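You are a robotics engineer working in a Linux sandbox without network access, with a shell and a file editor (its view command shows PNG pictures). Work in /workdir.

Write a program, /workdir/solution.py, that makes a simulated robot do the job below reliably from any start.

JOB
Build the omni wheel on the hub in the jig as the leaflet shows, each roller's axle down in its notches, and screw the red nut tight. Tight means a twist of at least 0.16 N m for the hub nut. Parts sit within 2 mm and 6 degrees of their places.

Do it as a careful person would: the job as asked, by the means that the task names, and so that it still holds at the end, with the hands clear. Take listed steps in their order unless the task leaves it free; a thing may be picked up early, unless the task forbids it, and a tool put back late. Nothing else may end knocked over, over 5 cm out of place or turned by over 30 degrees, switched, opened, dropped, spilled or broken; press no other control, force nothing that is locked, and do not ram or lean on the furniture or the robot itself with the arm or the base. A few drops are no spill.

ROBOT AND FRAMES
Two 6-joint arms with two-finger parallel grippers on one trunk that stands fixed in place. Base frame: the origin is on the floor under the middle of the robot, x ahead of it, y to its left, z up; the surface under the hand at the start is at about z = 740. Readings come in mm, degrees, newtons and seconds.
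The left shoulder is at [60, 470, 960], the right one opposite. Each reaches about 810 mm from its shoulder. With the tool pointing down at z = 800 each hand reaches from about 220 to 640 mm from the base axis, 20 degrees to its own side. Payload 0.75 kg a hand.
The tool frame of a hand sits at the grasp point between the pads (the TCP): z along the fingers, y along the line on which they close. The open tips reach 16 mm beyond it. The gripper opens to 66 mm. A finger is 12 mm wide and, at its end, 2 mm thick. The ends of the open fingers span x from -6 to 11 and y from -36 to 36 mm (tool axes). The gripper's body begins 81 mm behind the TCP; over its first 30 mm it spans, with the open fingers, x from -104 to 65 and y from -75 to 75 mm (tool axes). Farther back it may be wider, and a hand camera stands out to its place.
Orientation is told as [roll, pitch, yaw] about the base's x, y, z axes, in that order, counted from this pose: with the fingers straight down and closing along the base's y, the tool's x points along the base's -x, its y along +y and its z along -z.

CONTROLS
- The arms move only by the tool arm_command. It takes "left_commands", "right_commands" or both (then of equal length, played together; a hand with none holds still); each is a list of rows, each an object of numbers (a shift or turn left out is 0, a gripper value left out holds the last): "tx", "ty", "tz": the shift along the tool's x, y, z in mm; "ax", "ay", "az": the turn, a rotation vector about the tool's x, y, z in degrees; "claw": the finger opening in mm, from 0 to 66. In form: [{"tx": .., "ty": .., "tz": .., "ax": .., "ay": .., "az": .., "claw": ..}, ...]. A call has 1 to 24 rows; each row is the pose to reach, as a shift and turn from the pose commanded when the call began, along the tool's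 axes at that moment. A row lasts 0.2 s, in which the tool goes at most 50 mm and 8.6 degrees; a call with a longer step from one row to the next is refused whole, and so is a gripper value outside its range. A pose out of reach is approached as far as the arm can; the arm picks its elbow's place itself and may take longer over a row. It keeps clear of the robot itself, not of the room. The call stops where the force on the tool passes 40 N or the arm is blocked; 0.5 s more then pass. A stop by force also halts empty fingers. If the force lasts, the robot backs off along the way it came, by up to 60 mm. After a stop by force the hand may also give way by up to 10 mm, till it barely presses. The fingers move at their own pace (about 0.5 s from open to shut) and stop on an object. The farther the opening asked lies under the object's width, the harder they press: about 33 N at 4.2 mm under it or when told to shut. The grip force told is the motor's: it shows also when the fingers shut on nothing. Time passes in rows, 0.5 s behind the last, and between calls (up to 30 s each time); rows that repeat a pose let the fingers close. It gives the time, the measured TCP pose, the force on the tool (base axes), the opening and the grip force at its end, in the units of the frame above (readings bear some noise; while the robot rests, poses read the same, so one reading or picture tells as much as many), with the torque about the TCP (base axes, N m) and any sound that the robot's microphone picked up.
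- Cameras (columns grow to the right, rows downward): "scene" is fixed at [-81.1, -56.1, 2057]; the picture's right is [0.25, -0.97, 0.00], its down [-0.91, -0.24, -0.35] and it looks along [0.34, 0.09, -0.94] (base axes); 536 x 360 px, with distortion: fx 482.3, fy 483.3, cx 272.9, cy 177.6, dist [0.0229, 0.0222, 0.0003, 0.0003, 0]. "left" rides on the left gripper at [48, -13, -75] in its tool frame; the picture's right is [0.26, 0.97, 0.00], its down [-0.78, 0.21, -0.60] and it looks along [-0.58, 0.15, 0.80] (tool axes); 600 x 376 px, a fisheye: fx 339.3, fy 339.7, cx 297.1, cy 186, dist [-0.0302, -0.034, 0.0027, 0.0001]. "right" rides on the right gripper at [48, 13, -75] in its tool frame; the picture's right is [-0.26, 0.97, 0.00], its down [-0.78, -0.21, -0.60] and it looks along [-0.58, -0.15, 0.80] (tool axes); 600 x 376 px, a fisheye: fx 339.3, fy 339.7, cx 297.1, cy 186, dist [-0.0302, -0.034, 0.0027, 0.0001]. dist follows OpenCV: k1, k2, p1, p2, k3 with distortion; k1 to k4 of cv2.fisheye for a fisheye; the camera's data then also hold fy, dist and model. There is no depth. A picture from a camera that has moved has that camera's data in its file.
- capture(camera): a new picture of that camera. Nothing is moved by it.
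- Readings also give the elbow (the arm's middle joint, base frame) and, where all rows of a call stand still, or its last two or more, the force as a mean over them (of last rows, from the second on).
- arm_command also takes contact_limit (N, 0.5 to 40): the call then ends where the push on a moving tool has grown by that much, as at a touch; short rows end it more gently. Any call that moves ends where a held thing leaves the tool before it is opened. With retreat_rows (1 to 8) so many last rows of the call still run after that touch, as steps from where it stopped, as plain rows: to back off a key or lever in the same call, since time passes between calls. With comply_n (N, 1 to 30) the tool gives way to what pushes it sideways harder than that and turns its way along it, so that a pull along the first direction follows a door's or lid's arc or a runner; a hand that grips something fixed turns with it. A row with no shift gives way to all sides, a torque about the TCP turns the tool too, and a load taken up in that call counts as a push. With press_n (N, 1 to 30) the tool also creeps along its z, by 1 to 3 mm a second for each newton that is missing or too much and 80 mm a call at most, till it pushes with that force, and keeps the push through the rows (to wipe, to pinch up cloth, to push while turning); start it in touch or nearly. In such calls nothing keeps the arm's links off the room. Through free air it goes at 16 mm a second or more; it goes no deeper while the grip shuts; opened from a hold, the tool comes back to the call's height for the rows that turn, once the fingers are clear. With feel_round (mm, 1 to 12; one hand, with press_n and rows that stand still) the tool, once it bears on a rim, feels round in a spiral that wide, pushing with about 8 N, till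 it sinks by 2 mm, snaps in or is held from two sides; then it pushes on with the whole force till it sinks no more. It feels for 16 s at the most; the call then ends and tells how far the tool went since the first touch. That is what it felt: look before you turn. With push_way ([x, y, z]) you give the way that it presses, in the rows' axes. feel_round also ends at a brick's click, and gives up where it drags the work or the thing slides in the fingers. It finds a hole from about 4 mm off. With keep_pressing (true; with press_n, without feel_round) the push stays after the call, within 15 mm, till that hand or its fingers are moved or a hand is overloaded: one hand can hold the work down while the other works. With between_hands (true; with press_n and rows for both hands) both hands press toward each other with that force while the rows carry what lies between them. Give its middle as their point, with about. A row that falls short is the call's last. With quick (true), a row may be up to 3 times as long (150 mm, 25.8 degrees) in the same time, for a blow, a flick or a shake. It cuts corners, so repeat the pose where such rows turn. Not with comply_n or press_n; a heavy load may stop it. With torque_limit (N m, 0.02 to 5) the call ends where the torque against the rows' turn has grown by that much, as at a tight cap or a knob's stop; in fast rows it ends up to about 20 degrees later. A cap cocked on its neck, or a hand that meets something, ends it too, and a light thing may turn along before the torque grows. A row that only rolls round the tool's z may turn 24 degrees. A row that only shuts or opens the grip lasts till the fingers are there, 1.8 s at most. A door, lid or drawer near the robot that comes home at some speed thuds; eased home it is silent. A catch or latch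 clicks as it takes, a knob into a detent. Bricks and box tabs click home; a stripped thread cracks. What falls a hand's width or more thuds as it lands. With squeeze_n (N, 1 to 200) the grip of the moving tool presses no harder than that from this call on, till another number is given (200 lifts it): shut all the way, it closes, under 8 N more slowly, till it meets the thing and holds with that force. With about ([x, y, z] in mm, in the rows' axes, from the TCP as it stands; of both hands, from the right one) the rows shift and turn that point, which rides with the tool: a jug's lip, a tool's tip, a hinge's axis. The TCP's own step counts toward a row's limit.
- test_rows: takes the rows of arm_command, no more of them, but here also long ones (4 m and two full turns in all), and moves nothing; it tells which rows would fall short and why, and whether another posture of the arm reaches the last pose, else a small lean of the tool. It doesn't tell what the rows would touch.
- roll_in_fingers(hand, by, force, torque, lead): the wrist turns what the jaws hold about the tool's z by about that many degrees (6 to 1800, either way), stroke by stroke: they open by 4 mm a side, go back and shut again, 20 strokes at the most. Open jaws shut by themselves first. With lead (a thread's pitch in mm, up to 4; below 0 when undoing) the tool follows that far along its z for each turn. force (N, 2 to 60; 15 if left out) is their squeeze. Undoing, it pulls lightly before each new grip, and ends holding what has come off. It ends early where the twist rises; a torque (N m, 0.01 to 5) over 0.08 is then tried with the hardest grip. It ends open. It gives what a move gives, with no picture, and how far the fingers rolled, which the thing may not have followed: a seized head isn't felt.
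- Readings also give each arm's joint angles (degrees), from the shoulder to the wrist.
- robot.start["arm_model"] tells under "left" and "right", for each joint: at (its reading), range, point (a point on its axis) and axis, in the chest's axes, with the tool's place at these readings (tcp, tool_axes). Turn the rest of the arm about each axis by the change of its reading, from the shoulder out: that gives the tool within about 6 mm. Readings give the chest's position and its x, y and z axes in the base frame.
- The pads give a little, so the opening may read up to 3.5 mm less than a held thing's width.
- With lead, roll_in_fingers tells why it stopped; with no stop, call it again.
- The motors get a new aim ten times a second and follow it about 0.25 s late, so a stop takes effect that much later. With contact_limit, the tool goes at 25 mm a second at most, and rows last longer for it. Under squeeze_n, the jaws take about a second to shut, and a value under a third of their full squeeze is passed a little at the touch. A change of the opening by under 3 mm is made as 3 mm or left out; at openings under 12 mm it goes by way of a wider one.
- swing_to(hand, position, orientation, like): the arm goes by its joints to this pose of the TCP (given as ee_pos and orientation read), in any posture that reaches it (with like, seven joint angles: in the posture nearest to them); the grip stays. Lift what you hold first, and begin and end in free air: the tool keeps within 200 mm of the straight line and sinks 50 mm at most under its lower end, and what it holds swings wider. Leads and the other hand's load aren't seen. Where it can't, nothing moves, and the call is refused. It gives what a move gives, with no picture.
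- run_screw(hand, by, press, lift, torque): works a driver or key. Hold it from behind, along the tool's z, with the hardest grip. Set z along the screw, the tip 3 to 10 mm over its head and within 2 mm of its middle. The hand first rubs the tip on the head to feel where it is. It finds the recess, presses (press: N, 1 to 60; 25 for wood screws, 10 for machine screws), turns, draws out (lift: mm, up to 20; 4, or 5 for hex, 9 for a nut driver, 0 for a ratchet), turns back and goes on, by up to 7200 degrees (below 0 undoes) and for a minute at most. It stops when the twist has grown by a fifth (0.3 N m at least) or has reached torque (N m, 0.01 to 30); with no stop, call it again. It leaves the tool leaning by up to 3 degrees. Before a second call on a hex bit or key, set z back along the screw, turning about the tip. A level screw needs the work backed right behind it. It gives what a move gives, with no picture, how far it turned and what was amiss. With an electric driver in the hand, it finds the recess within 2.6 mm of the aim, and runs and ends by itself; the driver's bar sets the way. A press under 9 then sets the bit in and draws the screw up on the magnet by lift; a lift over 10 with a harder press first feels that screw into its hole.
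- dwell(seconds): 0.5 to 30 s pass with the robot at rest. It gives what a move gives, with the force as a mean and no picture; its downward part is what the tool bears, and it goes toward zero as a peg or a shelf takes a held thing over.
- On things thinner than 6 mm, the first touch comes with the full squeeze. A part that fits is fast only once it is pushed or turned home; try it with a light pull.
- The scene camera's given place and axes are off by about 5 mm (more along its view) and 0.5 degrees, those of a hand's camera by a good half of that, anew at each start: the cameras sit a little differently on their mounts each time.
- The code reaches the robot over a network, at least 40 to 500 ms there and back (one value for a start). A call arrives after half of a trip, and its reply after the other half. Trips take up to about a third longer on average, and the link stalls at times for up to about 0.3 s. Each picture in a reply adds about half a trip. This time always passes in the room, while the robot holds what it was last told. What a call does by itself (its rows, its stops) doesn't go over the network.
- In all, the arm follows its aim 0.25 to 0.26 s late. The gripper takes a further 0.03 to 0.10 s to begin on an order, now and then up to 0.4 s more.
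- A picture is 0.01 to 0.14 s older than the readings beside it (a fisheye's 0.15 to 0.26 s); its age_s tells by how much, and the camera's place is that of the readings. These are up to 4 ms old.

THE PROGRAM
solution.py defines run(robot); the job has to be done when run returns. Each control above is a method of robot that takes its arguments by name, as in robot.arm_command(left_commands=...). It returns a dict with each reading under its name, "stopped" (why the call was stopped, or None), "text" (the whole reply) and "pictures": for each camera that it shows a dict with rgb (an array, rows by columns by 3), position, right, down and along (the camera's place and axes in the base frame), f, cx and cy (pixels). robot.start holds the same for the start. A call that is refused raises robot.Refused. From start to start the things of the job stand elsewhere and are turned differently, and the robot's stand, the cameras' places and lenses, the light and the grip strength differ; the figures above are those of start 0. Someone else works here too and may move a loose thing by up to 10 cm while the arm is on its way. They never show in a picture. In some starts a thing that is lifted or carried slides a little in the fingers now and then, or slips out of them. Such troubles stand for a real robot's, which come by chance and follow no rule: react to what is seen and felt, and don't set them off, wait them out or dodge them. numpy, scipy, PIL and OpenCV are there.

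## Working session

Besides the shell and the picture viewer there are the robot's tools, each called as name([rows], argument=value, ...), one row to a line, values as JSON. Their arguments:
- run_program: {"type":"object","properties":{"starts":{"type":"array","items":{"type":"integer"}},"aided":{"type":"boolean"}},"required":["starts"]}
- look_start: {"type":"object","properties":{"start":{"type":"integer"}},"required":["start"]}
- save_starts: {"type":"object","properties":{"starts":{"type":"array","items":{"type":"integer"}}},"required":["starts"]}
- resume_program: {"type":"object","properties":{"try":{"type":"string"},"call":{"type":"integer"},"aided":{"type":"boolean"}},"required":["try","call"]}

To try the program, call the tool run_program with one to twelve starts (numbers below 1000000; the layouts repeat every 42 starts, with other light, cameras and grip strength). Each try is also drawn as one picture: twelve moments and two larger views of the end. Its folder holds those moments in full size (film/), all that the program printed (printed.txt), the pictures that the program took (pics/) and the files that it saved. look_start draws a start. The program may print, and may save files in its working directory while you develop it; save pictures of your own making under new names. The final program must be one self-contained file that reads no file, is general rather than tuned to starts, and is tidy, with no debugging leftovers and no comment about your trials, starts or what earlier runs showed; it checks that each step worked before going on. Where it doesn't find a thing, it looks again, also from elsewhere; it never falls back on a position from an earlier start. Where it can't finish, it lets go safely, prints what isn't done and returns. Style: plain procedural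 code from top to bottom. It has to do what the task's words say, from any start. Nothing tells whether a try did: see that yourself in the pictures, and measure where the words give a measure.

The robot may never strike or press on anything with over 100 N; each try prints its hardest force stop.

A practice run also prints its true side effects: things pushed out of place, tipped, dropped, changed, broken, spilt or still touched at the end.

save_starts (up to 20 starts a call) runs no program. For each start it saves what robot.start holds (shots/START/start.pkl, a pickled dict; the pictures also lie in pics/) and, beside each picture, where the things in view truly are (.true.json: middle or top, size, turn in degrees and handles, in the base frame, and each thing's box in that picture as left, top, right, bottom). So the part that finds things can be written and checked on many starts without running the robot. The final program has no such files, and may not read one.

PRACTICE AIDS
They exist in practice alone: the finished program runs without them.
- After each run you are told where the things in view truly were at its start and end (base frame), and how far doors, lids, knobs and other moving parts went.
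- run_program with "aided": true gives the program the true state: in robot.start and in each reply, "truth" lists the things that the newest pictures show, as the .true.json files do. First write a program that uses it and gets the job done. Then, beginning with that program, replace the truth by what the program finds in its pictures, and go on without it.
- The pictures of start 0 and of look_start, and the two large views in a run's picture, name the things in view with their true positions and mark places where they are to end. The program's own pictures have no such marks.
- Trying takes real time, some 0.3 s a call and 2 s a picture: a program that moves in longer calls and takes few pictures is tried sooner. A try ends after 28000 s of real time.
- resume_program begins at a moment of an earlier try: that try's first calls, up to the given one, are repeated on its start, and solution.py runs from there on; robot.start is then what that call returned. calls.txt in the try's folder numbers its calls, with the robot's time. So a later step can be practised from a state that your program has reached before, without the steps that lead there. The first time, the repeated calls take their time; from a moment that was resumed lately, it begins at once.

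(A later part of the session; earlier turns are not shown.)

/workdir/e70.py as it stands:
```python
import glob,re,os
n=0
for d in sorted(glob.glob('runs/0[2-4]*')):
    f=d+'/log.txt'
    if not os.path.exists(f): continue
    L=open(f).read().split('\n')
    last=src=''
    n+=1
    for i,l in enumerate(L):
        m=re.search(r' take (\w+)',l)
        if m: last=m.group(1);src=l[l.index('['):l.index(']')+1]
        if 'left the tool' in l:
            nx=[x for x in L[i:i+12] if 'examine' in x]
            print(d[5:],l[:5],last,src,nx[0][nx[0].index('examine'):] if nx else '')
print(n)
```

```bash
cd /workdir && ls runs | tail -15 && cat runs/052_start3034/printed.txt | head -50 && grep -n "" runs/052_start3034/log.txt | head -150 | cut -c1-220
```

```text
051_start1037
051_start1038
051_start1039
052_start1040
052_start1041
052_start1042
052_start1043
052_start1044
052_start1045
052_start1046
052_start1047
052_start1048
052_start1049
052_start3033
052_start3034
ck 1 call 22 t 55
ck 2 call 219 t 345
ck 3 call 266 t 408
ck 4 call 310 t 456
ck 5 call 356 t 507
ck 6 call 391 t 545
ck 7 call 425 t 588
ck 8 call 461 t 627
ck 9 call 496 t 673
Traceback (most recent call last):
  File "solution.py", line 1921, in dev_run
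    try: body(Rob(robot))
         ~~~~^^^^^^^^^^^^
  File "solution.py", line 1934, in body
    steps[k]();checkpoint(k+1)
    ~~~~~~~~^^
  File "solution.py", line 1787, in mount_roller
    bring(ROLLER, empty, seat_roller)
    ~~~~~^^^^^^^^^^^^^^^^^^^^^^^^^^^^
  File "solution.py", line 1625, in bring
    raise Trouble("the %s would not go into place" % model.name)
<run_path>.Trouble: the roller would not go into place

1:   7     9 calibrate left
2:   9    21  travel left <[472.8 142.5 889.1] y150.0 t5.0> err [-0.4 -0.5  0.8] [ 0.2  0.2 -0.1] j [-39.  47.  59.   1.  70.  -9.] True
3:  10    21  fit fingers #10 98 0.94 d [-0.6  2.3 -4.9] own [2.1 1.7 4.8] rot [ 0.  0. -0.]
4:  10    21  fit hub #10 340 0.81 d [-10.7  -5.3   1.5] own [-11.1  -4.5   1.5] rot [-2.4  4.2 -2. ]
5:  11    25  travel left <[480.3 138.2 859.7] y150.0 t5.0> err [-2.   1.5 -3.1] [ 0.5  0.3 -0. ] j [-37.  51.  57.  -4.  69.  -8.] True
6:  12    25  fit hub #12 373 0.81 d [ 0.6 -0.9  1. ] own [ 0.6 -0.9  1. ] rot [-0.  -0.1  0. ]
7:  12    25 -> True
8:  12    25 calibrate right
9:  14    34  travel left <[ 118.   629.3 1008.7] y-112.0 t4.8> err [0.6 1.1 2.2] [ 0.2 -0.2  0. ] j [ 70. -25. 120.  -0.  85.   0.] True
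10:  16    42  travel right <[455.   73.9 865.7] y-120.0 t35.0> err [-2.2  0.9 -2.8] [-0.4  0.3  0.2] j [ 53.  62.  43.   6.  41. -11.] True
11:  17    42  fit fingers #17 94 0.90 d [ 2.2  0.4 -6.5] own [ 2.5 -1.7  6.2] rot [ 0.2 -0.  -0.2]
12:  17    42  fit hub #17 301 0.71 d [2.4 2.6 3.5] own [2.6 2.4 3.5] rot [-0.1 -3.3 -1.4]
13:  18    46  travel right <[466.   93.1 844.6] y-120.0 t35.0> err [-0.5 -1.5 -2.8] [-0.3  0.3  0.1] j [ 53.  68.  36.   5.  40. -13.] True
14:  19    46  fit hub #19 278 0.74 d [-0.1  0.3 -0. ] own [-0.1  0.3 -0. ] rot [-0.1  0.1 -0.3]
15:  19    46 -> True
16:  19    46 survey
17:  21    55  travel right <[ 181.7 -591.3 1010. ] y132.6 t3.1> err [ 1.8 -0.2  3.3] [-0.3 -0.3  0.1] j [-45. -25. 119.  -0.  85.   0.] True
18:  22    55 === checkpoint 1
19:  22    55 fetch_from_behind_hub
20:  22    55 locate notched plate 3
21:  22    55  examine notched plate[ 500. -148.  740.] 80
22:  24    64   travel right <[ 486.2 -156.   834.3] y-150.0 t5.0> err [-1.7 -0.  -0.1] [-0.1  0.4  0.2] j [38. 49. 66. -3. 58.  6.] True
23:  25    64   fit notched plate #25 734 0.91 d [ 2.7 -1.7 -1.1] own [-0.1 -3.2 -1.1] rot [ 1.   0.8 -2. ]
24:  25    64  -> True
25:  25    64 -> notched plate[ 503. -150.  740.]
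26:  25    64 plan_move notched plate[ 503. -150.  740.] [.] -> plan(right 3.6 w34 None)
27:  25    64 take notched plate[ 503. -150.  740.] plan(right 3.6 w34 None)
28:  26    76  travel right <[ 506.6 -147.5  797.3] y-142.0 t1.3> err [-1.7  0.2 -2.4] [-0.2  0.2  0.1] j [37. 61. 51. -1. 67. -3.] True
29:  27    76  fit notched plate #27 644 0.91 d [ 1.1 -0.5 -0.2] own [ 1.1  0.2 -0.1] rot [ 0.1  0.1 -0.1]
30:  28    77   nudge [ 1.5 -0.8 -6. ] got [ 1.6 -3.1 -5. ] F 2.4 off 
31:  29    78   nudge [ 0.5  1.  -6. ] got [ 0.2  0.2 -7.7] F 2.3 off 
32:  30    79   nudge [ 0.3  0.9 -6. ] got [ 0.9  0.7 -5.2] F 2.6 off 
33:  31    80   nudge [-0.4  0.5 -6. ] got [ 1.8  1.9 -2.7] F 3.3 off 
34:  32    80   nudge [-1.5 -0.7 -5.5] got [-0.5  0.2 -4.1] F 3.3 off 
35:  33    81   nudge [-0.4 -0.2 -1.4] got [-1.  -0.4 -1.9] F 3.2 off 
36:  33    81  glide right [ 503.9 -150.2  746.1] [-0. -0. -1.] 8 -> 7.5
37:  34    82   nudge [-0.4 -0.3 -3. ] got [-0.2 -0.1 -3.4] F 3.6 off 
38:  35    83   nudge [-0.3 -0.3 -3. ] got [-0.2  0.2 -2.3] F 3.3 off 
39:  36    84   nudge [-0.3 -0.3 -1.4] got [-0.2 -0.2 -1.7] F 5.3 off 
40:  36    84  glide right [ 503.9 -150.2  746.1] [-0. -0. -1.] 0.3 -> 0.1
41:  37    86  set_claw right 0 -> None
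42:  38    87  move_straight right [ 0.  0. 25.] -> True
43:  39    87  fit notched plate #39 504 0.91 d [ 0.5  0.3 -0.1] own [ 0.2  0.6 -0.1] rot [0.3 0.1 0. ]
44:  39    87 -> True
45:  39    87 put_down right <[362. -36. 740.] y80.0 t0.0>
46:  40    90  travel right <[ 507.1 -147.8  777.2] y-142.1 t1.3> err [-0.4 -0.6 -1. ] [-0.1  0.1  0. ] j [37. 63. 51. -2. 65. -3.] True
47:  41    91   nudge [ 0.3  0.4 -4. ] got [-1.  -0.8 -5.8] F 2.8 off 
48:  42    92   nudge [ 0.9  0.8 -4. ] got [ 0.6  0.4 -4.9] F 3.0 off 
49:  43    92   nudge [ 0.6  0.7 -4. ] got [ 0.3  0.1 -2.8] F 3.5 off 
50:  44    93   nudge [ 0.4  0.6 -4. ] got [ 1.1  1.  -3.5] F 3.9 off 
51:  45    94   nudge [-0.3 -0.  -4. ] got [ 1.1  0.9 -0.3] F 8.0 off 
52:  46    95   nudge [0.  0.  5.4] got [0.3 0.3 0.1] F 4.0 off 
53:  46    95  glide right [ 503.8 -150.2  740. ] [-0. -0. -1.] -14 -> -0.2
54:  46    95  let_go right
55:  47    96   set_claw right 52.2 -> None
56:  48    98   move_straight right [ 0.  0. 32.] -> True
57:  48    98 -> True
58:  48    98 locate notched plate 3
59:  48    98  examine notched plate[ 506. -149.  740.] 80
60:  49   100   travel right <[ 491.9 -156.9  834.3] y-150.0 t5.0> err [0.7 0.2 1. ] [-0.   0.  -0.1] j [37. 50. 64. -3. 58.  6.] True
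61:  50   100   fit notched plate #50 677 0.93 d [-4.9  4.7 -0.8] own [ 1.6  6.6 -0.8] rot [ 1.   0.9 -1.7]
62:  50   100  -> True
63:  50   100 -> notched plate[ 501. -144.  740.]
64:  50   100 plan_move notched plate[ 501. -144.  740.] [.] -> plan(right 3.5 w34 None)
65:  50   100 take notched plate[ 501. -144.  740.] plan(right 3.5 w34 None)
66:  51   111  travel right <[ 504.3 -141.4  797.3] y-131.7 t1.4> err [-1.1 -2.1 -2.7] [-0.4  0.4 -0.3] j [ 37.  61.  50.  -2.  67. -13.] True
67:  52   111  fit notched plate #52 655 0.95 d [ 1.6  0.4 -0.5] own [ 1.1  1.2 -0.5] rot [0.3 0.2 0. ]
68:  53   113   nudge [ 1.3  0.8 -6. ] got [ 0.3 -0.5 -6.1] F 3.4 off 
69:  54   114   nudge [ 1.   1.1 -6. ] got [ 1.3  1.  -6. ] F 3.5 off 
70:  55   114   nudge [ 0.2  0.5 -6. ] got [-0.2  1.2 -5. ] F 3.5 off 
71:  56   115   nudge [ 0.2 -0.2 -6. ] got [ 1.   0.6 -5.9] F 3.3 off 
72:  57   116   nudge [-0.5 -0.6 -3. ] got [ 1.   0.8 -0.5] F 3.3 off 
73:  58   117   nudge [-0.5 -0.7 -2.5] got [ 0.   0.2 -2.3] F 4.6 off 
74:  58   117  glide right [ 502.5 -143.7  746.1] [-0.  0. -1.] 8 -> 8.2
75:  59   118   nudge [-0.6 -0.6 -3. ] got [-0.3 -0.3 -2.3] F 2.8 off 
76:  60   118   nudge [-0.5 -0.5 -3. ] got [-0.1 -0.4 -3.2] F 3.6 off 
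77:  61   119   nudge [-0.5 -0.4 -2.4] got [-1.9 -0.9 -3.3] F 3.9 off 
78:  61   119  glide right [ 502.5 -143.7  746.1] [-0.  0. -1.] 0.3 -> -0.6
79:  62   121  set_claw right 0 -> None
80:  63   123  move_straight right [ 0.  0. 25.] -> True
81:  64   123  fit notched plate #64 508 0.90 d [-0.2 -0.3 -0.2] own [-0.  -0.3 -0.2] rot [ 0.1 -0.  -0.1]
82:  64   123 -> True
83:  64   123 put_down right <[362. -36. 740.] y60.0 t0.0>
84:  65   125  travel right <[ 504.8 -141.3  777.1] y-131.6 t1.3> err [-1.3 -2.  -3.9] [-0.3  0.4 -0.2] j [ 37.  64.  51.  -2.  65. -13.] True
85:  66   126   nudge [ 0.7  1.1 -4. ] got [ 0.6  1.4 -4.1] F 2.9 off 
86:  67   127   nudge [ 0.5  0.4 -4. ] got [-0.9  0.3 -3. ] F 3.2 off 
87:  68   128   nudge [ 1.1  0.2 -4. ] got [ 0.   0.4 -4.5] F 2.5 off 
88:  69   129   nudge [ 1.1  0.  -4. ] got [ 2.1  1.  -2.4] F 4.5 off 
89:  70   130   nudge [-0.2 -0.6 -4. ] got [ 1.3  1.3 -0.2] F 8.8 off 
90:  71   131   nudge [0.  0.  5.9] got [0.1 0.1 0.1] F 2.3 off 
91:  71   131  glide right [ 502.4 -143.7  740. ] [-0. -0. -1.] -14 -> -0.0
92:  71   131  let_go right
93:  72   132   set_claw right 52.2 -> None
94:  73   134   move_straight right [ 0.  0. 32.] -> True
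95:  73   134 -> True
96:  73   134 locate notched plate 3
97:  73   134  examine notched plate[ 504. -141.  740.] 80
98:  74   136   travel right <[ 490.4 -149.2  834.3] y-150.0 t5.0> err [ 2.1 -0.3  0.4] [ 0.1  0.2 -0.1] j [38. 51. 63. -3. 59.  6.] True
99:  75   136   fit notched plate #75 662 0.91 d [-3.8  2.  -1.2] own [-0.2  4.3 -1.2] rot [ 1.   0.9 -1.4]
100:  75   136  -> True
101:  75   136 -> notched plate[ 500. -139.  740.]
102:  75   136 plan_move notched plate[ 500. -139.  740.] [.] -> plan(right 3.4 w34 None)
103:  75   136 take notched plate[ 500. -139.  740.] plan(right 3.4 w34 None)
104:  76   147  travel right <[ 503.8 -136.5  797.3] y-131.4 t1.3> err [-1.6 -1.8 -1.7] [-0.2  0.5 -0. ] j [ 38.  62.  49.  -1.  68. -13.] True
105:  77   147  fit notched plate #77 654 0.94 d [ 1.2  0.5 -0.3] own [ 0.7  1.1 -0.2] rot [ 0.2  0.2 -0. ]
106:  78   148   nudge [ 1.6  0.6 -6. ] got [ 0.8 -0.6 -5.9] F 2.8 off 
107:  79   149   nudge [ 1.1  1.  -6. ] got [ 1.4  1.3 -5.8] F 3.3 off 
108:  80   150   nudge [ 0.1  0.2 -6. ] got [ 1.7  1.2 -4.9] F 3.2 off 
109:  81   151   nudge [-1.  -0.5 -6. ] got [ 0.8  0.8 -4.4] F 3.5 off 
110:  82   152   nudge [-1.5 -1.  -5.8] got [-0.9 -1.1 -5.2] F 3.6 off 
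111:  82   152  glide right [ 501.7 -138.7  746.1] [-0.  0. -1.] 8 -> 8.6
112:  83   152   nudge [-0.5 -0.2 -3. ] got [-0.4 -0.3 -2.8] F 3.3 off 
113:  84   153   nudge [-0.4 -0.1 -3. ] got [-0.4 -0.2 -2.9] F 3.5 off 
114:  85   154   nudge [-0.3 -0.  -2.6] got [-0.1  0.  -2.5] F 3.4 off 
115:  85   154  glide right [ 501.7 -138.7  746.1] [-0.  0. -1.] 0.3 -> 0.4
116:  86   156  set_claw right 0 -> None
117:  87   158  move_straight right [ 0.  0. 25.] -> True
118:  88   158  fit notched plate #88 509 0.91 d [-0.2 -0.3  0. ] own [-0.  -0.4  0. ] rot [ 0.1  0.  -0.6]
119:  88   158 -> True
120:  88   158 put_down right <[362. -36. 740.] y60.0 t0.0>
121:  89   160  travel right <[ 504.3 -135.9  777.1] y-130.6 t1.3> err [ 0.7 -0.1  0.8] [ 0.   0.1 -0.1] j [ 38.  64.  49.  -2.  66. -13.] True
122:  90   161   nudge [-0.4  0.1 -4. ] got [ 0.3  0.1 -3.6] F 3.2 off 
123:  91   162   nudge [-0.6  0.  -4. ] got [-0.9 -0.6 -3.4] F 3.0 off 
124:  92   163   nudge [-0.1  0.4 -4. ] got [-1.7 -0.3 -6.2] F 2.9 off 
125:  93   164   nudge [ 1.   0.6 -4. ] got [-0.2 -0.2 -5.5] F 4.0 off 
126:  94   164   nudge [ 1.   0.6 -4. ] got [ 1.4  1.2 -0.3] F 9.1 off 
127:  95   165   nudge [0.  0.  3.7] got [0.1 0.1 0. ] F 3.4 off 
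128:  95   165  glide right [ 501.6 -138.7  740. ] [-0. -0. -1.] -14 -> -0.2
129:  95   165  let_go right
130:  96   166   set_claw right 52.2 -> None
131:  97   168   move_straight right [ 0.  0. 32.] -> True
132:  97   168 -> True
133:  97   168 locate notched plate 3
134:  97   168  examine notched plate[ 501. -139.  740.] 80
135:  98   170   travel right <[ 487.4 -146.6  834.3] y-150.0 t5.0> err [1.4 0.2 0. ] [-0.  -0.  -0.3] j [38. 51. 63. -3. 59.  7.] True
136:  99   170   fit notched plate #99 658 0.91 d [-2.6  2.1 -1.2] own [ 0.5  3.3 -1.2] rot [ 1.   0.8 -1.3]
137:  99   170  -> True
138:  99   170 -> notched plate[ 499. -137.  740.]
139:  99   170 plan_move notched plate[ 499. -137.  740.] [.] -> plan(right 3.2 w34 None)
140:  99   170 take notched plate[ 499. -137.  740.] plan(right 3.2 w34 None)
141: 100   181  travel right <[ 502.1 -133.8  797.3] y-131.3 t1.3> err [-3.  -1.3 -1.7] [-0.6  0.5 -0.3] j [ 38.  62.  49.  -2.  68. -12.] True
142: 101   181  fit notched plate #101 658 0.95 d [ 1.2  0.1 -0.4] own [ 1.   0.8 -0.3] rot [ 0.2  0.2 -0.1]
143: 102   183   nudge [ 2.1 -0.  -6.1] got [ 2.  -0.8 -6.6] F 3.4 off 
144: 103   184   nudge [ 0.9  0.5 -6. ] got [ 1.1 -0.4 -6.4] F 4.4 off 
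145: 104   184   nudge [ 0.2  0.7 -6. ] got [ 0.3  0.3 -5.6] F 3.6 off 
146: 105   185   nudge [-0.1  0.5 -6. ] got [ 0.6  0.4 -6.1] F 3.2 off 
147: 106   186   nudge [-0.4  0.3 -2. ] got [ 0.5  0.5 -1. ] F 3.0 off 
148: 107   187   nudge [-0.5  0.2 -1. ] got [ 0.6  0.4 -0.9] F 3.1 off 
149: 107   187  glide right [ 500.  -136.4  746.1] [-0.  0. -1.] 8 -> 8.1
150: 108   188   nudge [-0.6 -0.1 -3. ] got [ 0.4  1.2 -1.3] F 4.2 off 
```

```bash
cd /workdir && python3 rep.py '052*' | cut -c1-250; python3 e70.py | tail -30 | cut -c1-200; cat src/j_job.py
```

```text
052_start1040 |1 22:fetch_from 37:put_down |2 |3 |4 |5 |6 |7 |8 |9 |10 |11 |12 |13 strokes 12
052_start1041 |1 22:fetch_from |2 |3 |4 |5 |6 |7 |8 |9 |10 441:plate_is_down-F 441:press_plat |11 462:take-F |12 |13 strokes 10
052_start1042 |1 22:fetch_from |2 |3 |4 160:put_down |5 |6 |7 296:put_down |8 |9 |10 450:put_down |11 |12 |13 strokes 9
052_start1043 |1 22:fetch_from 25:examine-F 68:seat_plate-F 68:put_down |2 |3 |4 221:short8.8 |5 |6 321:short7.1 327:hover-F 327:seat_roller-F 327:put_down |7 |8 |9 |10 545:plate_is_down-F 545:press_plat |11 610:!!the held thing left the tool [] 611:
052_start1044 |1 22:fetch_from 48:!!the held thing left the tool [] 49:seat_plate-F 51:examine-F 90:seat_plate-F 90:put_down |2 |3 |4 |5 |6 |7 |8 |9 443:put_down |10 |11 |12 |13 strokes 9
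052_start1045 |1 22:fetch_from |2 |3 |4 |5 |6 |7 |8 |9 |10 |11 |12 |13 strokes 11
052_start1046 |1 22:fetch_from |2 |3 |4 |5 |6 |7 286:short11.8 |8 323:put_down |9 392:put_down |10 482:seat_plate-F 482:put_down |11 679:!!the held thing left the tool [] |12 |13 strokes 11
052_start1047 |1 22:fetch_from |2 |3 |4 |5 |6 |7 |8 |9 |10 |11 |12 |13 strokes 17
052_start1048 |1 22:fetch_from |2 85:put_down |3 |4 |5 |6 |7 |8 |9 |10 435:put_down |11 |12 |13 strokes 10
052_start1049 |1 22:fetch_from 30:examine-F 46:put_down |2 111:put_down |3 178:put_down |4 262:short7.7 282:short8.0 299:short8.6 321:short7.8 323:seat_roller-F 323:put_down |5 |6 402:examine-F |7 442:examine-F |8 |9 534:examine-F 541:examine-F 543:s
052_start3033 |1 22:fetch_from 38:!!None [] 41:take-F 63:put_down 90:put_down |2 |3 |4 260:put_down |5 |6 |7 |8 469:short11.0 489:short12.2 510:short7.5 512:seat_roller-F 512:put_down |9 |10 |11 |12 |13 strokes 22
052_start3034 |1 22:fetch_from 39:put_down 64:put_down 88:put_down 114:put_down 139:put_down 164:put_down |2 221:examine-F |3 |4 |5 |6 |7 |8 |9 504:examine-F 506:examine-F 510:examine-F 512:examine-F 517:seek_on_wh 517:?-F 519:seek_on_wh 519:?-F 521:
028_start13   35  notched [ 426. -186.  740.] examine notched plate[ 429. -184.  740.] 80
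029_start13   67  notched [ 426. -187.  740.] examine notched plate[ 447. -152.  740.] 80
031_start11   84  roller [614. 144. 752.] examine roller[616. 147. 761.] 50
034_start20  268  roller [689. 202. 752.] examine roller[331.  50. 752.] 50
034_start23  130  roller [ 559. -144.  752.] examine roller[476. -36. 752.] 50
034_start24   42  notched [ 344. -189.  740.] examine notched plate[ 343. -190.  740.] 80
034_start24  596  nut [442.  36. 797.] examine nut[437.  33. 740.] 50
034_start24  645  nut [442.  37. 797.] examine nut[439.  34. 740.] 50
034_start30  125  roller [625. -42. 752.] examine roller[624. -39. 752.] 50
034_start30  126  roller [625. -42. 752.] examine roller[624. -39. 752.] 50
034_start30  580  star [ 563. -274.  740.] examine star plate[ 566. -271.  740.] 80
037_start102   80  roller [426.  87. 752.] examine roller[427.  87. 752.] 50
037_start114  785  nut [ 337. -135.  740.] 
037_start93  563  star [ 557. -225.  740.] examine star plate[ 528. -101.  740.] 80
041_start1012  282  roller [578.   2. 752.] examine roller[578.   7. 752.] 50
041_start1012  404  roller [386. 146. 752.] 
041_start1017  254  roller [638.  25. 752.] examine roller[641.  22. 752.] 50
045_start1010  259  roller [ 493. -101.  752.] examine roller[304. 114. 761.] 50
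045_start92  553  nut [462.  98. 740.] examine nut[398.  71. 740.] 50
046_start1017   63  roller [624.  -3. 752.] examine roller[627.  -2. 752.] 50
046_start177   36  roller [640.  32. 752.] examine roller[644.  32. 752.] 50
047_start1017   67  roller [625.  -4. 752.] examine notched plate[ 372. -256.  740.] 80
047_start1017  168  roller [466.  62. 752.] examine roller[424. 260. 752.] 50
047_start1023  511  nut [337. 100. 740.] examine nut[428.  74. 740.] 50
047_start1026  592  star [ 435. -229.  740.] examine star plate[385.  29. 740.] 80
047_start135  244  roller [470.  62. 752.] 
048_start2005  181  star [ 503. -252.  740.] examine star plate[ 510. -246.  740.] 105
049_start2000  123  star [ 414. -157.  740.] examine star plate[458. -97. 740.] 80
049_start2001  142  star [ 632. -123.  740.] examine star plate[ 632. -122.  740.] 80
96
# ------------------------------------------------------------------ the job

def prepare(robot):
    job.robot, job.things, job.fixtures, job.letdowns = robot, [], [], []
    job.arms = {hand: SimpleNamespace(turn=np.eye(3), offset=np.zeros(3), sway=0, parked=True, held=None) for hand in HANDS}
    note_readings(robot.start)
    for hand, arm in job.arms.items():
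        arm.told_mount = arm.mount = inv(arm.reading) @ camera_pose(robot.start["pictures"][hand])
        arm.berth = park_pose(hand, robot.start["pictures"]["scene"]["position"])
    for hand in HANDS:
        swing_aside(hand)
    find_hub()
    survey()


def pockets(plate):
    return plate.pose @ spin("z", np.arange(0, 360, 45)) @ shift(SEAT)


def pick_cost(roller):
    return min(easiest_picks(hand, roller).costs.min() for hand in HANDS)


def behind_hub(roller):
    place = roller.pose[:3, 3]
    return norm(place - job.hub.pose[:3, 3]) < 170 and min(norm((place - SHOULDERS[hand])[:2]) for hand in HANDS) > 645


def fetch_from_behind_hub():
    """Moves the rollers that the wheel is going to put out of reach to better places, the easiest first."""
    wheel = make_thing(NOTCHED, job.hub.pose @ shift(UP * FLANGE_TOP))
    wheel.measured = wheel.fitted = True
    for _ in range(12):
        far = [roller for roller in loose(ROLLER) if behind_hub(roller) and (roller.measured or examine(roller, ROLLER.viewing))]
        far = sorted(((pick_cost(roller), roller) for roller in far), key=lambda entry: entry[0])
        job.things.append(wheel)
        hindered = [roller for cost, roller in far if pick_cost(roller) > min(cost + 3, 9)]
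        seats = [make_seat(roller, frame) for roller in hindered[:1] for frame in pockets(wheel)]
        forget(wheel)
        if not hindered:
            return
        plan = plan_relay(hindered[0], seats)
        if not np.isfinite(plan.cost):
            for roller in hindered:
                roller.give = min(roller.give + 3, 9)
        elif not (take(hindered[0], plan) and put_down(plan.hand, plan.spot)):
            job.letdowns.append(plan.pick)
            if not hindered[0].measured:
                survey()


def mount_notched_plate():
    fetch_from_behind_hub()
    bring(NOTCHED, [job.hub.pose @ shift(UP * FLANGE_TOP)], seat_plate)


def fitted_rollers():
    return [thing for thing in job.things if thing.fitted and thing.model is ROLLER]


def mount_roller():
    empty = [seat for seat in pockets(job.top) if all(norm(seat - roller.pose) > 10 for roller in fitted_rollers())]
    bring(ROLLER, empty, seat_roller)


def inspect_rollers():
    """Looks the wheel over; tells whether all eight rollers are down in their notches."""
    hand, view = go_and_look(job.top.pose[:3, 3], 85)
    seen = sight_wheel(hand, view, 16)
    for roller in [roller for roller in fitted_rollers() if not (seen and roller_in_seat(view, roller, roller.pose))]:
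        check_roller(*go_and_look(roller.pose[:3, 3], 50), roller, roller.pose)
    return len(fitted_rollers()) == 8


def mount_rollers():
    for _ in range(14):
        if len(fitted_rollers()) == 8 and inspect_rollers():
            return
        mount_roller()
    raise Trouble("the rollers would not stay in their notches")


def mount_star_plate():
    bring(STAR, [job.top.pose @ shift(UP * NOTCHED_HEIGHT)], seat_plate)


def mount_nut():
    seat = job.top.pose @ shift(UP * STAR_HEIGHT)
    for _ in range(3):
        nut = bring(NUT, [seat], start_nut)
        if screw_nut(nut, seat):
            return
        nut.pose = shift(UP * -8) @ seat
        seek_on_wheel(*go_and_look(seat[:3, 3], 70), nut)
    raise Trouble("the nut would not stay on the stud")


def clear_hands():
    """Lays down what the hands still hold and parks them."""
    for hand in HANDS:
        if holding(hand):
            put_down(hand)
        park(hand)


def run(robot):
    steps = [("the notched plate", mount_notched_plate), ("the rollers", mount_rollers),
             ("the star plate", mount_star_plate), ("the nut", mount_nut)]
    try:
        prepare(robot)
        while steps:
            steps[0][1]()
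            steps.pop(0)
        print("The wheel is built and its nut is tight.")
    except (Trouble, robot.Refused) as trouble:
        print("Stopped: %s. Not done: %s." % (trouble, ", ".join(name for name, _ in steps)))
    try:
        clear_hands()
    except robot.Refused as refusal:
        print("The hands could not be cleared: %s." % refusal)
```

```bash
cd /workdir && cat src/h_handle.py
```

```text
# ------------------------------------------------------------------ taking and putting

def holding(hand):
    """Tells whether the hand still has its load; a lost one has to be found again, under the hand at first."""
    arm, thing = job.arms[hand], job.arms[hand].held
    if thing and arm.opening < 17:
        place = lead_point(hand)
        thing.pose, thing.measured = shift((*place[:2], floor_under(place) + thing.model.lift)), False
        arm.held = None
    return arm.held is not None


def backed(tool, distance):
    return tool @ shift((0, 0, -distance))


def take(thing, plan):
    """Takes the thing as planned and lifts it a little; tells whether the hand has it."""
    hand, grasp = plan.hand, plan.grasp
    arm = job.arms[hand]
    use(hand)
    thing.pose = plan.pick @ inv(grasp)
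    for attempt in range(3):
        before = thing.pose
        if not travel(hand, backed(before @ grasp, 30 if attempt else 36), plan.opening):
            thing.measured = False
            return False
        if not measure(hand, look(hand), thing, 24) or norm(turn_between(thing.pose @ grasp, plan.pick)) > 12:
            return False
        if norm((thing.pose - before)[:3, 3]) < 4 and norm(turn_between(thing.pose, before)) < 3:
            break
    tool = thing.pose @ grasp
    glide(hand, placed(tool, TIPS), tool[:3, 2], 8, stride=6)
    if abs(glide(hand, placed(tool, TIPS), tool[:3, 2], 0.3, stride=3, steer=0.3)) < 3:
        set_claw(hand, 0, squeeze_n=12)
    if abs(arm.opening - plan.width + 1) > 4.5:
        set_claw(hand, plan.opening)
        move_straight(hand, -30 * tool[:3, 2])
        thing.measured = False
        return False
    arm.held, arm.in_hand, arm.source = thing, inv(tool_now(hand)) @ thing.pose, thing.pose
    arm.in_hand[1, 3] = 0
    move_straight(hand, 25 * UP)
    if holding(hand):
        measure_in_hand(hand, look(hand))
    return holding(hand)


def let_go(hand):
    """Opens the fingers as widely as there is room for, and lifts them off the thing."""
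    arm, tool = job.arms[hand], tool_now(hand)
    thing, openings = arm.held, arm.opening + 1 + SPARES
    thing.pose = tool @ arm.in_hand
    rooms = [clearance(tool[None], gripper_points(opening), solids_around(hand, thing, thing.pose), 2)[0] for opening in openings]
    set_claw(hand, openings[np.argmax(rooms + 0.15 * SPARES)])
    arm.held = None
    move_straight(hand, 32 * UP)


def present_grasp(hand):
    arm = job.arms[hand]
    return make_grasps([inv(arm.in_hand)], arm.opening + 1)


def tool_for(hand, frame):
    """The cost and the tool's pose for putting the hand's load at frame."""
    options = place_options(hand, job.arms[hand].held, frame, present_grasp(hand))
    return options.costs[0], options.tools[0]


def put_down(hand, choice=None):
    """Lays the load on the table: at the chosen pose, else at a free spot, else where it was taken; tells whether it got there."""
    arm, thing = job.arms[hand], job.arms[hand].held
    frame, (cost, tool) = choice, tool_for(hand, choice) if choice is not None else (np.inf, None)
    if not np.isfinite(cost):
        frame, (cost, tool) = min(((spot, tool_for(hand, spot)) for spot in free_spots(thing)),
                                  key=lambda option: option[1][0], default=(None, (np.inf, None)))
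    if not np.isfinite(cost):
        frame, tool = arm.source, arm.source @ inv(arm.in_hand)
    travel(hand, shift(UP * 18) @ tool)
    if holding(hand):
        glide(hand, frame[:3, 3], -UP, -14, stride=4, push=4)
    if not holding(hand):
        return False
    let_go(hand)
    thing.pose = shift(np.r_[thing.pose[:2, 3], frame[2, 3]])
    thing.measured, thing.moves, thing.give = False, thing.moves + 1, 0.0
    return True


def watch_load(hand, reach=4):
    """Takes a look at the wheel and at the load; tells whether both were seen."""
    if not holding(hand):
        return False
    view = look(hand)
    return all([sight_wheel(hand, view, reach), measure_in_hand(hand, view)])


def hover(hand, frame, height):
    """Brings the load to this height over frame, and straightens it there; tells whether it is there."""
    arm = job.arms[hand]
    axis = arm.held.model.axis
    arm.turn, arm.offset = arm.at_wheel
    for attempt in range(5):
        tool = frame @ inv(arm.in_hand)
        if not np.isfinite(posture_costs(hand, tool[None])[0]):
            return False
        travel(hand, shift(UP * (height + 12 * (attempt == 0))) @ tool)
        seen = watch_load(hand, 20 if attempt == 0 else 8)
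        if not arm.held:
            return False
        askew = np.degrees(norm(np.cross(arm.held.pose[:3, axis], frame[:3, axis])))
        if seen and attempt and norm((arm.held.pose - frame)[:2, 3]) < 3 + 1.5 * attempt and askew < 1.5 + 0.5 * attempt:
            return True
    return False


def line_up(hand, seat, height, play):
    """Lowers the load to this height over its seat, and steers it to within the play along the seat's x and y."""
    glide(hand, seat[:3, 3], -UP, height + 1, stride=4, steer=0.7)
    for _ in range(7):
        watch_load(hand)
        error = placed(inv(seat), lead_point(hand))
        if not job.arms[hand].held or (abs(error[:2]) < play).all() and error[2] < height + 2.5:
            break
        nudge(hand, seat[:3, :3] @ (-0.7 * error[0], -0.7 * error[1], 0.6 * (height - error[2])))
    return holding(hand)


def seat_roller(roller, plan):
    """Lowers the roller into its pocket; tells whether its axle is then down in the notches."""
    hand, seat = plan.hand, plan.seat.pose
    for _ in range(4):
        cost, tool = tool_for(hand, seat)
        if not (np.isfinite(cost) and hover(hand, tool @ job.arms[hand].in_hand, 28) and line_up(hand, seat, 15.5, (1.6, 0.7))):
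            return False
        for height in (9.5, 2):
            glide(hand, seat[:3, 3], -UP, height, stride=3, steer=0.4, push=3)
            watch_load(hand)
            radial, _, short = placed(inv(seat), lead_point(hand))
            if not holding(hand) or short > height + 3.2:
                break
        if not holding(hand):
            return False
        if short < 5.5 and abs(radial) < 2.5:
            let_go(hand)
            return check_roller(hand, look(hand), roller, seat)
        move_straight(hand, (30 - short) * UP)
        if not holding(hand):
            return False
    return False


def roller_in_seat(view, roller, seat):
    """Tells whether the view shows the barrel in this seat, and steel, not the blue floor, in its notches."""
    roller.pose = seat
    blockers, steel = in_the_way(roller), []
    for side in (1, -1):
        points = placed(seat, grid([0], side * np.linspace(13, 15.7, 4), [1]))
        points = in_sight(view, points, blockers + solids_at(seat, ROLLER.solids[1:]))
        if len(points) > 1:
            colours = sampled(view.smooth, project(view, points + spread(0.8, 0.8)[:, None, None] * seat[:3, 0])).mean(1)
            steel.append((colours[:, 0] > 0.7 * colours[:, 2]).any())
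    seen = fit(view, FLANKS, seat, blockers, (1, 0.01, 0.2, 0.01, 0.01, 0.2), (4, 3, 2, 2))
    least_count, least_share = (8, 0.4) if steel else (20, 0.8)
    return all(steel) and seen.count >= least_count and seen.share > least_share and norm((seen.pose - seat)[:3, 3]) < 1.3


def check_roller(hand, view, roller, seat):
    """Looks, if need be from several places, whether the roller is in its seat; if not, notes where it is."""
    for distance in (45, 70, None):
        roller.fitted = sight_wheel(hand, view, 12) and roller_in_seat(view, roller, seat)
        if roller.fitted:
            return True
        if distance:
            hand, view = go_and_look(seat[:3, 3], distance)
    roller.pose = shift(UP * 6) @ seat
    seek_on_wheel(hand, view, roller)
    return False


def rehearse(plan):
    """Sights the wheel with the empty hand in the posture in which the plate will hide it."""
    use(plan.hand)
    arm = job.arms[plan.hand]
    arm.turn, arm.offset = arm.at_wheel
    over_shank = shift(UP * (job.hub.pose[2, 3] + SHANK_TOP - plan.seat.pose[2, 3])) @ plan.place
    for distance, reach in ((45, 20), (12, 8)):
        travel(plan.hand, backed(over_shank, distance), 56)
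        if not sight_wheel(plan.hand, look(plan.hand), reach):
            return False
    return True


def seat_plate(plate, plan):
    """Lowers the plate over the stud onto the square shank; tells whether it then lies flat on its seat."""
    hand, seat = plan.hand, plan.seat.pose
    arm = job.arms[hand]
    frame = plan.place @ inv(plan.grasp)
    shank_top = job.hub.pose[2, 3] + SHANK_TOP - seat[2, 3]
    arm.turn, arm.offset = arm.at_wheel
    for attempt in range(4):
        travel(hand, shift(UP * (shank_top + 24)) @ frame @ inv(arm.in_hand))
        if not holding(hand) or not measure_in_hand(hand, look(hand)):
            return False
        if norm(turn_between(plate.pose, frame)) < 1 + 0.3 * attempt and norm((plate.pose - frame)[:2, 3]) < 3:
            break
    glide(hand, seat[:3, 3], -UP, shank_top + 0.5)
    short = glide(hand, seat[:3, 3], -UP, 0.5, steer=0, push=12)
    if not holding(hand):
        return False
    if short > shank_top - 6:
        move_straight(hand, (shank_top + 24 - short) * UP)
        return False
    let_go(hand)
    settle_plate(hand, plate, frame)
    return True


def on_shank(plate, seat):
    """Tells whether a plate that slipped from the fingers has slid onto the shank by itself."""
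    turn = min(norm(turn_between(plate.pose @ twin, seat)) for twin in plate.model.twins)
    return turn < 8 and norm((plate.pose - seat)[:2, 3]) < 12 and (plate.pose - job.hub.pose)[2, 3] < SHANK_TOP - 8


def settle_plate(hand, plate, seat):
    """Makes sure that a plate on the shank lies flat on its seat."""
    plate.pose, plate.fitted, job.top = seat, True, plate
    for tolerance in (1.4, 2.0, 2.5, 2.5):
        if plate_is_down(hand, plate, tolerance):
            return
        press_plate(hand, plate)
    raise Trouble("the %s sticks on the hub" % plate.model.name)


def plate_is_down(hand, plate, tolerance):
    """Measures how far the hub stands out of the plate."""
    for distance in (60, 85):
        _, view = go_and_look(job.hub.pose[:3, 3] + 45 * UP, distance, [hand])
        if sight_wheel(hand, view, 16):
            seen = search(view, HUB_TOP, [job.hub.pose], grid([0], [0], spread(10, 1)), solids_at(plate.pose, plate.model.solids),
                          (0.02, 0.02, 5, 0.01, 0.01, 0.5), tries=1, blur=1.2)
            if seen.share > 0.45 and abs((seen.pose - job.hub.pose)[2, 3]) < tolerance:
                return True
    return False


def press_plate(hand, plate):
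    """Presses the plate down with the open finger tips, beside its boss."""
    options = place_options(hand, plate, plate.pose, plate.model.grasps)
    tool = options.tools[options.costs.argmin()]
    travel(hand, shift(UP * 30) @ tool, 48)
    glide(hand, placed(tool, TIPS), -UP, -12, push=12)
    move_straight(hand, 32 * UP)


def bring(model, frames, seat_it):
    """Brings a part of this kind to one of the frames and seats it; gives the part."""
    is_plate = model in PLATES
    for attempt in range(16):
        thing = locate(model, 3 + attempt // 4 * 4)
        seats = [make_seat(thing, frame, 1 + is_plate * (1 + attempt)) for frame in frames]
        if is_plate and on_shank(thing, frames[0]):
            settle_plate(min(HANDS, key=lambda hand: seats[0].options[hand].costs.min()), thing, frames[0])
            return thing
        plan = plan_relay(thing, seats) if covers_hub(thing) else plan_move(thing, seats)
        if not np.isfinite(plan.cost):
            thing.give = min(thing.give + 3, 9)
            job.letdowns.append(thing.pose)
        elif (not (plan.seat and is_plate) or rehearse(plan)) and take(thing, plan):
            if plan.seat and seat_it(thing, plan):
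                return thing
            if holding(plan.hand):
                put_down(plan.hand, None if plan.seat else plan.spot)
        else:
            job.letdowns.append(plan.pick)
    raise Trouble("the %s would not go into place" % model.name)
```

```bash
cd /workdir && cat src/f_plan.py
```

```text
# ------------------------------------------------------------------ choosing grasps

SPARES = np.array([18.0, 12.0, 6.0])  # how much wider than a part the fingers may open,
SPARE_COSTS = np.array([0.0, 0.7, 3.0])  # and what each choice costs
STROKE_STEP = 6  # degrees between the poses of a stroke that turns the nut


def posture_costs(hand, tools):
    """How awkward each true pose is for the arm; infinite where it cannot take it."""
    _, shoulder, elbow, roll, pitch, twist = joints_for(hand, as_read(hand, tools)).T
    lean = np.degrees(np.arccos(-tools[:, 2, 2].clip(-1, 1)))
    wrist_ahead = tools[:, 0, 3] - HAND_LENGTH * tools[:, 0, 2]
    costs = ((lean / 20) ** 2 + ((45 - elbow).clip(0) / 9) ** 2 + ((35 - pitch).clip(0) / 8) ** 2 + (twist / 170) ** 2
             + ((abs(twist) - 150).clip(0) / 8) ** 2 + ((270 - wrist_ahead).clip(0) / 25) ** 2 + (shoulder - 78).clip(0) ** 2)
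    possible = (elbow > 16) & (shoulder < 80.5) & (pitch > 11) & (pitch < 120) & (abs(roll) < 110) & (abs(twist) < 172)
    return np.where(possible & (lean < 60), costs, np.inf)


def solids_around(hand, thing, frame):
    """What the fingers have to keep clear of while they hold the thing at frame; for a plate, all of it but its boss."""
    own = solids_at(frame, thing.model.solids[:-1]) if thing.model in PLATES else []
    return obstacles(hand, thing, thing.give) + own


def grasp_options(hand, thing, frame, grasps):
    """For each grasp of the thing at frame: its cost, the best of the equivalent tool poses, and how wide to open.

    Tool poses like one that has already failed there cost more.
    """
    solids = solids_around(hand, thing, frame)
    tools = frame @ thing.model.twins @ grasps["pose"][:, None]
    posture = posture_costs(hand, tools.reshape(-1, 4, 4)).reshape(tools.shape[:2])
    for failed in job.letdowns:
        if norm((failed - frame)[:2, 3]) < 24:
            posture += 4 * (norm((tools - failed)[..., :3, :3], axis=(2, 3)) < 0.4)
    gaps = np.zeros(posture.shape + (len(SPARES),))
    for width in np.unique(grasps["width"]):
        which = (posture < posture.min(1, keepdims=True) + 12) & (grasps["width"] == width)[:, None]
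        gaps[which] = clearance(tools[which], gripper_points(width), solids, 4)[:, None]
        which &= gaps[..., 0] > 0.3
        for index, spare in enumerate(SPARES):
            gaps[which, index] = clearance(tools[which], gripper_points(width + spare), solids, 4).clip(None, gaps[which, index])
    costs = posture[..., None] + np.where(gaps > 0.3, 0.4 * (4 - gaps) ** 2, np.inf) + SPARE_COSTS
    twin, spare = np.divmod(costs.reshape(len(grasps), -1).argmin(1), len(SPARES))
    each = np.arange(len(grasps))
    return SimpleNamespace(grasps=grasps, costs=costs[each, twin, spare] + grasps["risk"], tools=tools[each, twin],
                           openings=grasps["width"] + SPARES[spare])


def place_options(hand, thing, frame, grasps):
    """The options for letting go of the thing just over frame."""
    options = grasp_options(hand, thing, shift(UP * 3) @ frame, grasps)
    options.tools = shift(UP * -3) @ options.tools
    return options


def easiest_picks(hand, thing):
    """The options for taking the thing by the easiest of all its grasps, the rough ones too."""
    grasps = np.concatenate([thing.model.grasps, *thing.model.rough_grasps])
    costs = grasp_options(hand, thing, thing.pose, grasps).costs
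    return grasp_options(hand, thing, thing.pose, grasps[np.argsort(costs)[:np.clip((costs < costs.min() + 4).sum(), 1, 24)]])


def make_plan(cost, hand, picks, places, seat):
    index = (picks.costs + places.costs).argmin()
    return SimpleNamespace(cost=cost + picks.costs[index] + places.costs[index], hand=hand, seat=seat,
                           grasp=picks.grasps["pose"][index], width=picks.grasps["width"][index],
                           opening=picks.openings[index], pick=picks.tools[index], place=places.tools[index])


def free_spots(thing):
    """Poses on the bare table, between the two arms, at which the thing could be put down."""
    model, room = thing.model, job.room
    for other in job.things:
        if other is not thing:
            room = np.minimum(room, norm(MAP - other.pose[:2, 3], axis=2) - other.model.radius)
    scores = (room > model.radius + 8) * (1 + np.minimum(room - model.radius, 30) / 30 - norm(MAP - (330, 0), axis=2) / 500)
    return [shift((*spot, TABLE + model.lift)) @ spin("z", yaw)
            for spot in peaks_of(scores, 0.05, 50, 5) for yaw in model.yaws[::4]]


def plan_relay(thing, seats):
    """The best way to put the thing down at a place from which a hand can take it on to one of the seats."""
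    best, picks = SimpleNamespace(cost=np.inf), {hand: easiest_picks(hand, thing) for hand in HANDS}
    for frame in free_spots(thing):
        onward = {hand: grasp_options(hand, thing, frame, thing.model.grasps).costs for hand in HANDS}
        rest = min((onward[hand] + seat.options[hand].costs).min() - seat.urgency for seat in seats for hand in HANDS)
        for hand in HANDS:
            if rest + picks[hand].costs.min() < best.cost:
                plan = make_plan(rest, hand, picks[hand], place_options(hand, thing, frame, picks[hand].grasps), None)
                plan.spot = frame
                best = min(best, plan, key=lambda option: option.cost)
    return best


def plan_move(thing, seats):
    """The best way to bring the thing to one of the seats; if no hand can well do it in one go, its first leg.

    A plan without a seat puts the thing down on the table.
    """
    picks = {hand: grasp_options(hand, thing, thing.pose, thing.model.grasps) for hand in HANDS}
    direct = min((make_plan(0.7 * job.arms[hand].parked - seat.urgency, hand, picks[hand], seat.options[hand], seat)
                  for seat in seats for hand in HANDS), key=lambda plan: plan.cost)
    if direct.cost < 9 + 10 * thing.moves:
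        return direct
    relay = plan_relay(thing, seats)
    return relay if relay.cost + 4 + 10 * thing.moves < direct.cost else direct


def stroke_options(hand, seat, grasps):
    """For each grasp of the nut at the seat, the cost and the tool poses of its best clockwise stroke.

    A good stroke begins in an easy posture and runs on for long.
    """
    tools = seat @ spin("z", -np.arange(0, 720, STROKE_STEP)) @ grasps["pose"][:, None]
    posture = posture_costs(hand, tools.reshape(-1, 4, 4))
    posture[clearance(tools.reshape(-1, 4, 4), gripper_points(50), job.fixtures, 15) < 12] = np.inf
    posture = posture.reshape(tools.shape[:2])
    ahead = np.zeros(posture.shape, int)
    for index in range(ahead.shape[1] - 2, -1, -1):
        ahead[:, index] = (ahead[:, index + 1] + 1) * (posture[:, index + 1] < 7.5)
    costs = np.where(ahead > 4, 0.6 * posture + 400 / (STROKE_STEP * ahead + 1), np.inf)
    strokes = [poses[first:first + count[first] + 1] for poses, count, first in zip(tools, ahead, costs.argmin(1))]
    return SimpleNamespace(costs=costs.min(1), tools=strokes)


def make_seat(thing, frame, care=1):
    """A place on the wheel with each hand's options for it, their costs times care; the harder it is, the more urgent."""
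    if thing.model is NUT:
        options = {hand: stroke_options(hand, frame, NUT.grasps) for hand in HANDS}
    else:
        options = {hand: place_options(hand, thing, frame, thing.model.grasps) for hand in HANDS}
    for option in options.values():
        option.costs *= care
    least = min(option.costs.min() for option in options.values())
    return SimpleNamespace(pose=frame, options=options, urgency=1.2 * least if np.isfinite(least) else 0.0)


def viewpoint(hand, place, distance):
    """An easy tool pose from which the hand's camera sees the place, this far beyond the finger tips."""
    leans = spin("z", np.arange(0, 360, 15))[:, None] @ spin("y", np.arange(0, 55, 5)) @ spin("z", -np.arange(0, 360, 15))[:, None]
    tools = (shift(place) @ leans.reshape(-1, 1, 4, 4) @ spin("z", np.arange(0, 360, 30)) @ TIPS_DOWN
             @ shift((0.2 * distance - 5, 0, -distance))).reshape(-1, 4, 4)
    costs = posture_costs(hand, tools) + (tools[:, 2, 0] + 0.2) * 2
    best = np.argsort(costs)[:150]
    costs = costs[best] + (25 - clearance(tools[best], gripper_points(50), obstacles(hand), 25))
    return costs.min(), tools[best[costs.argmin()]]
```

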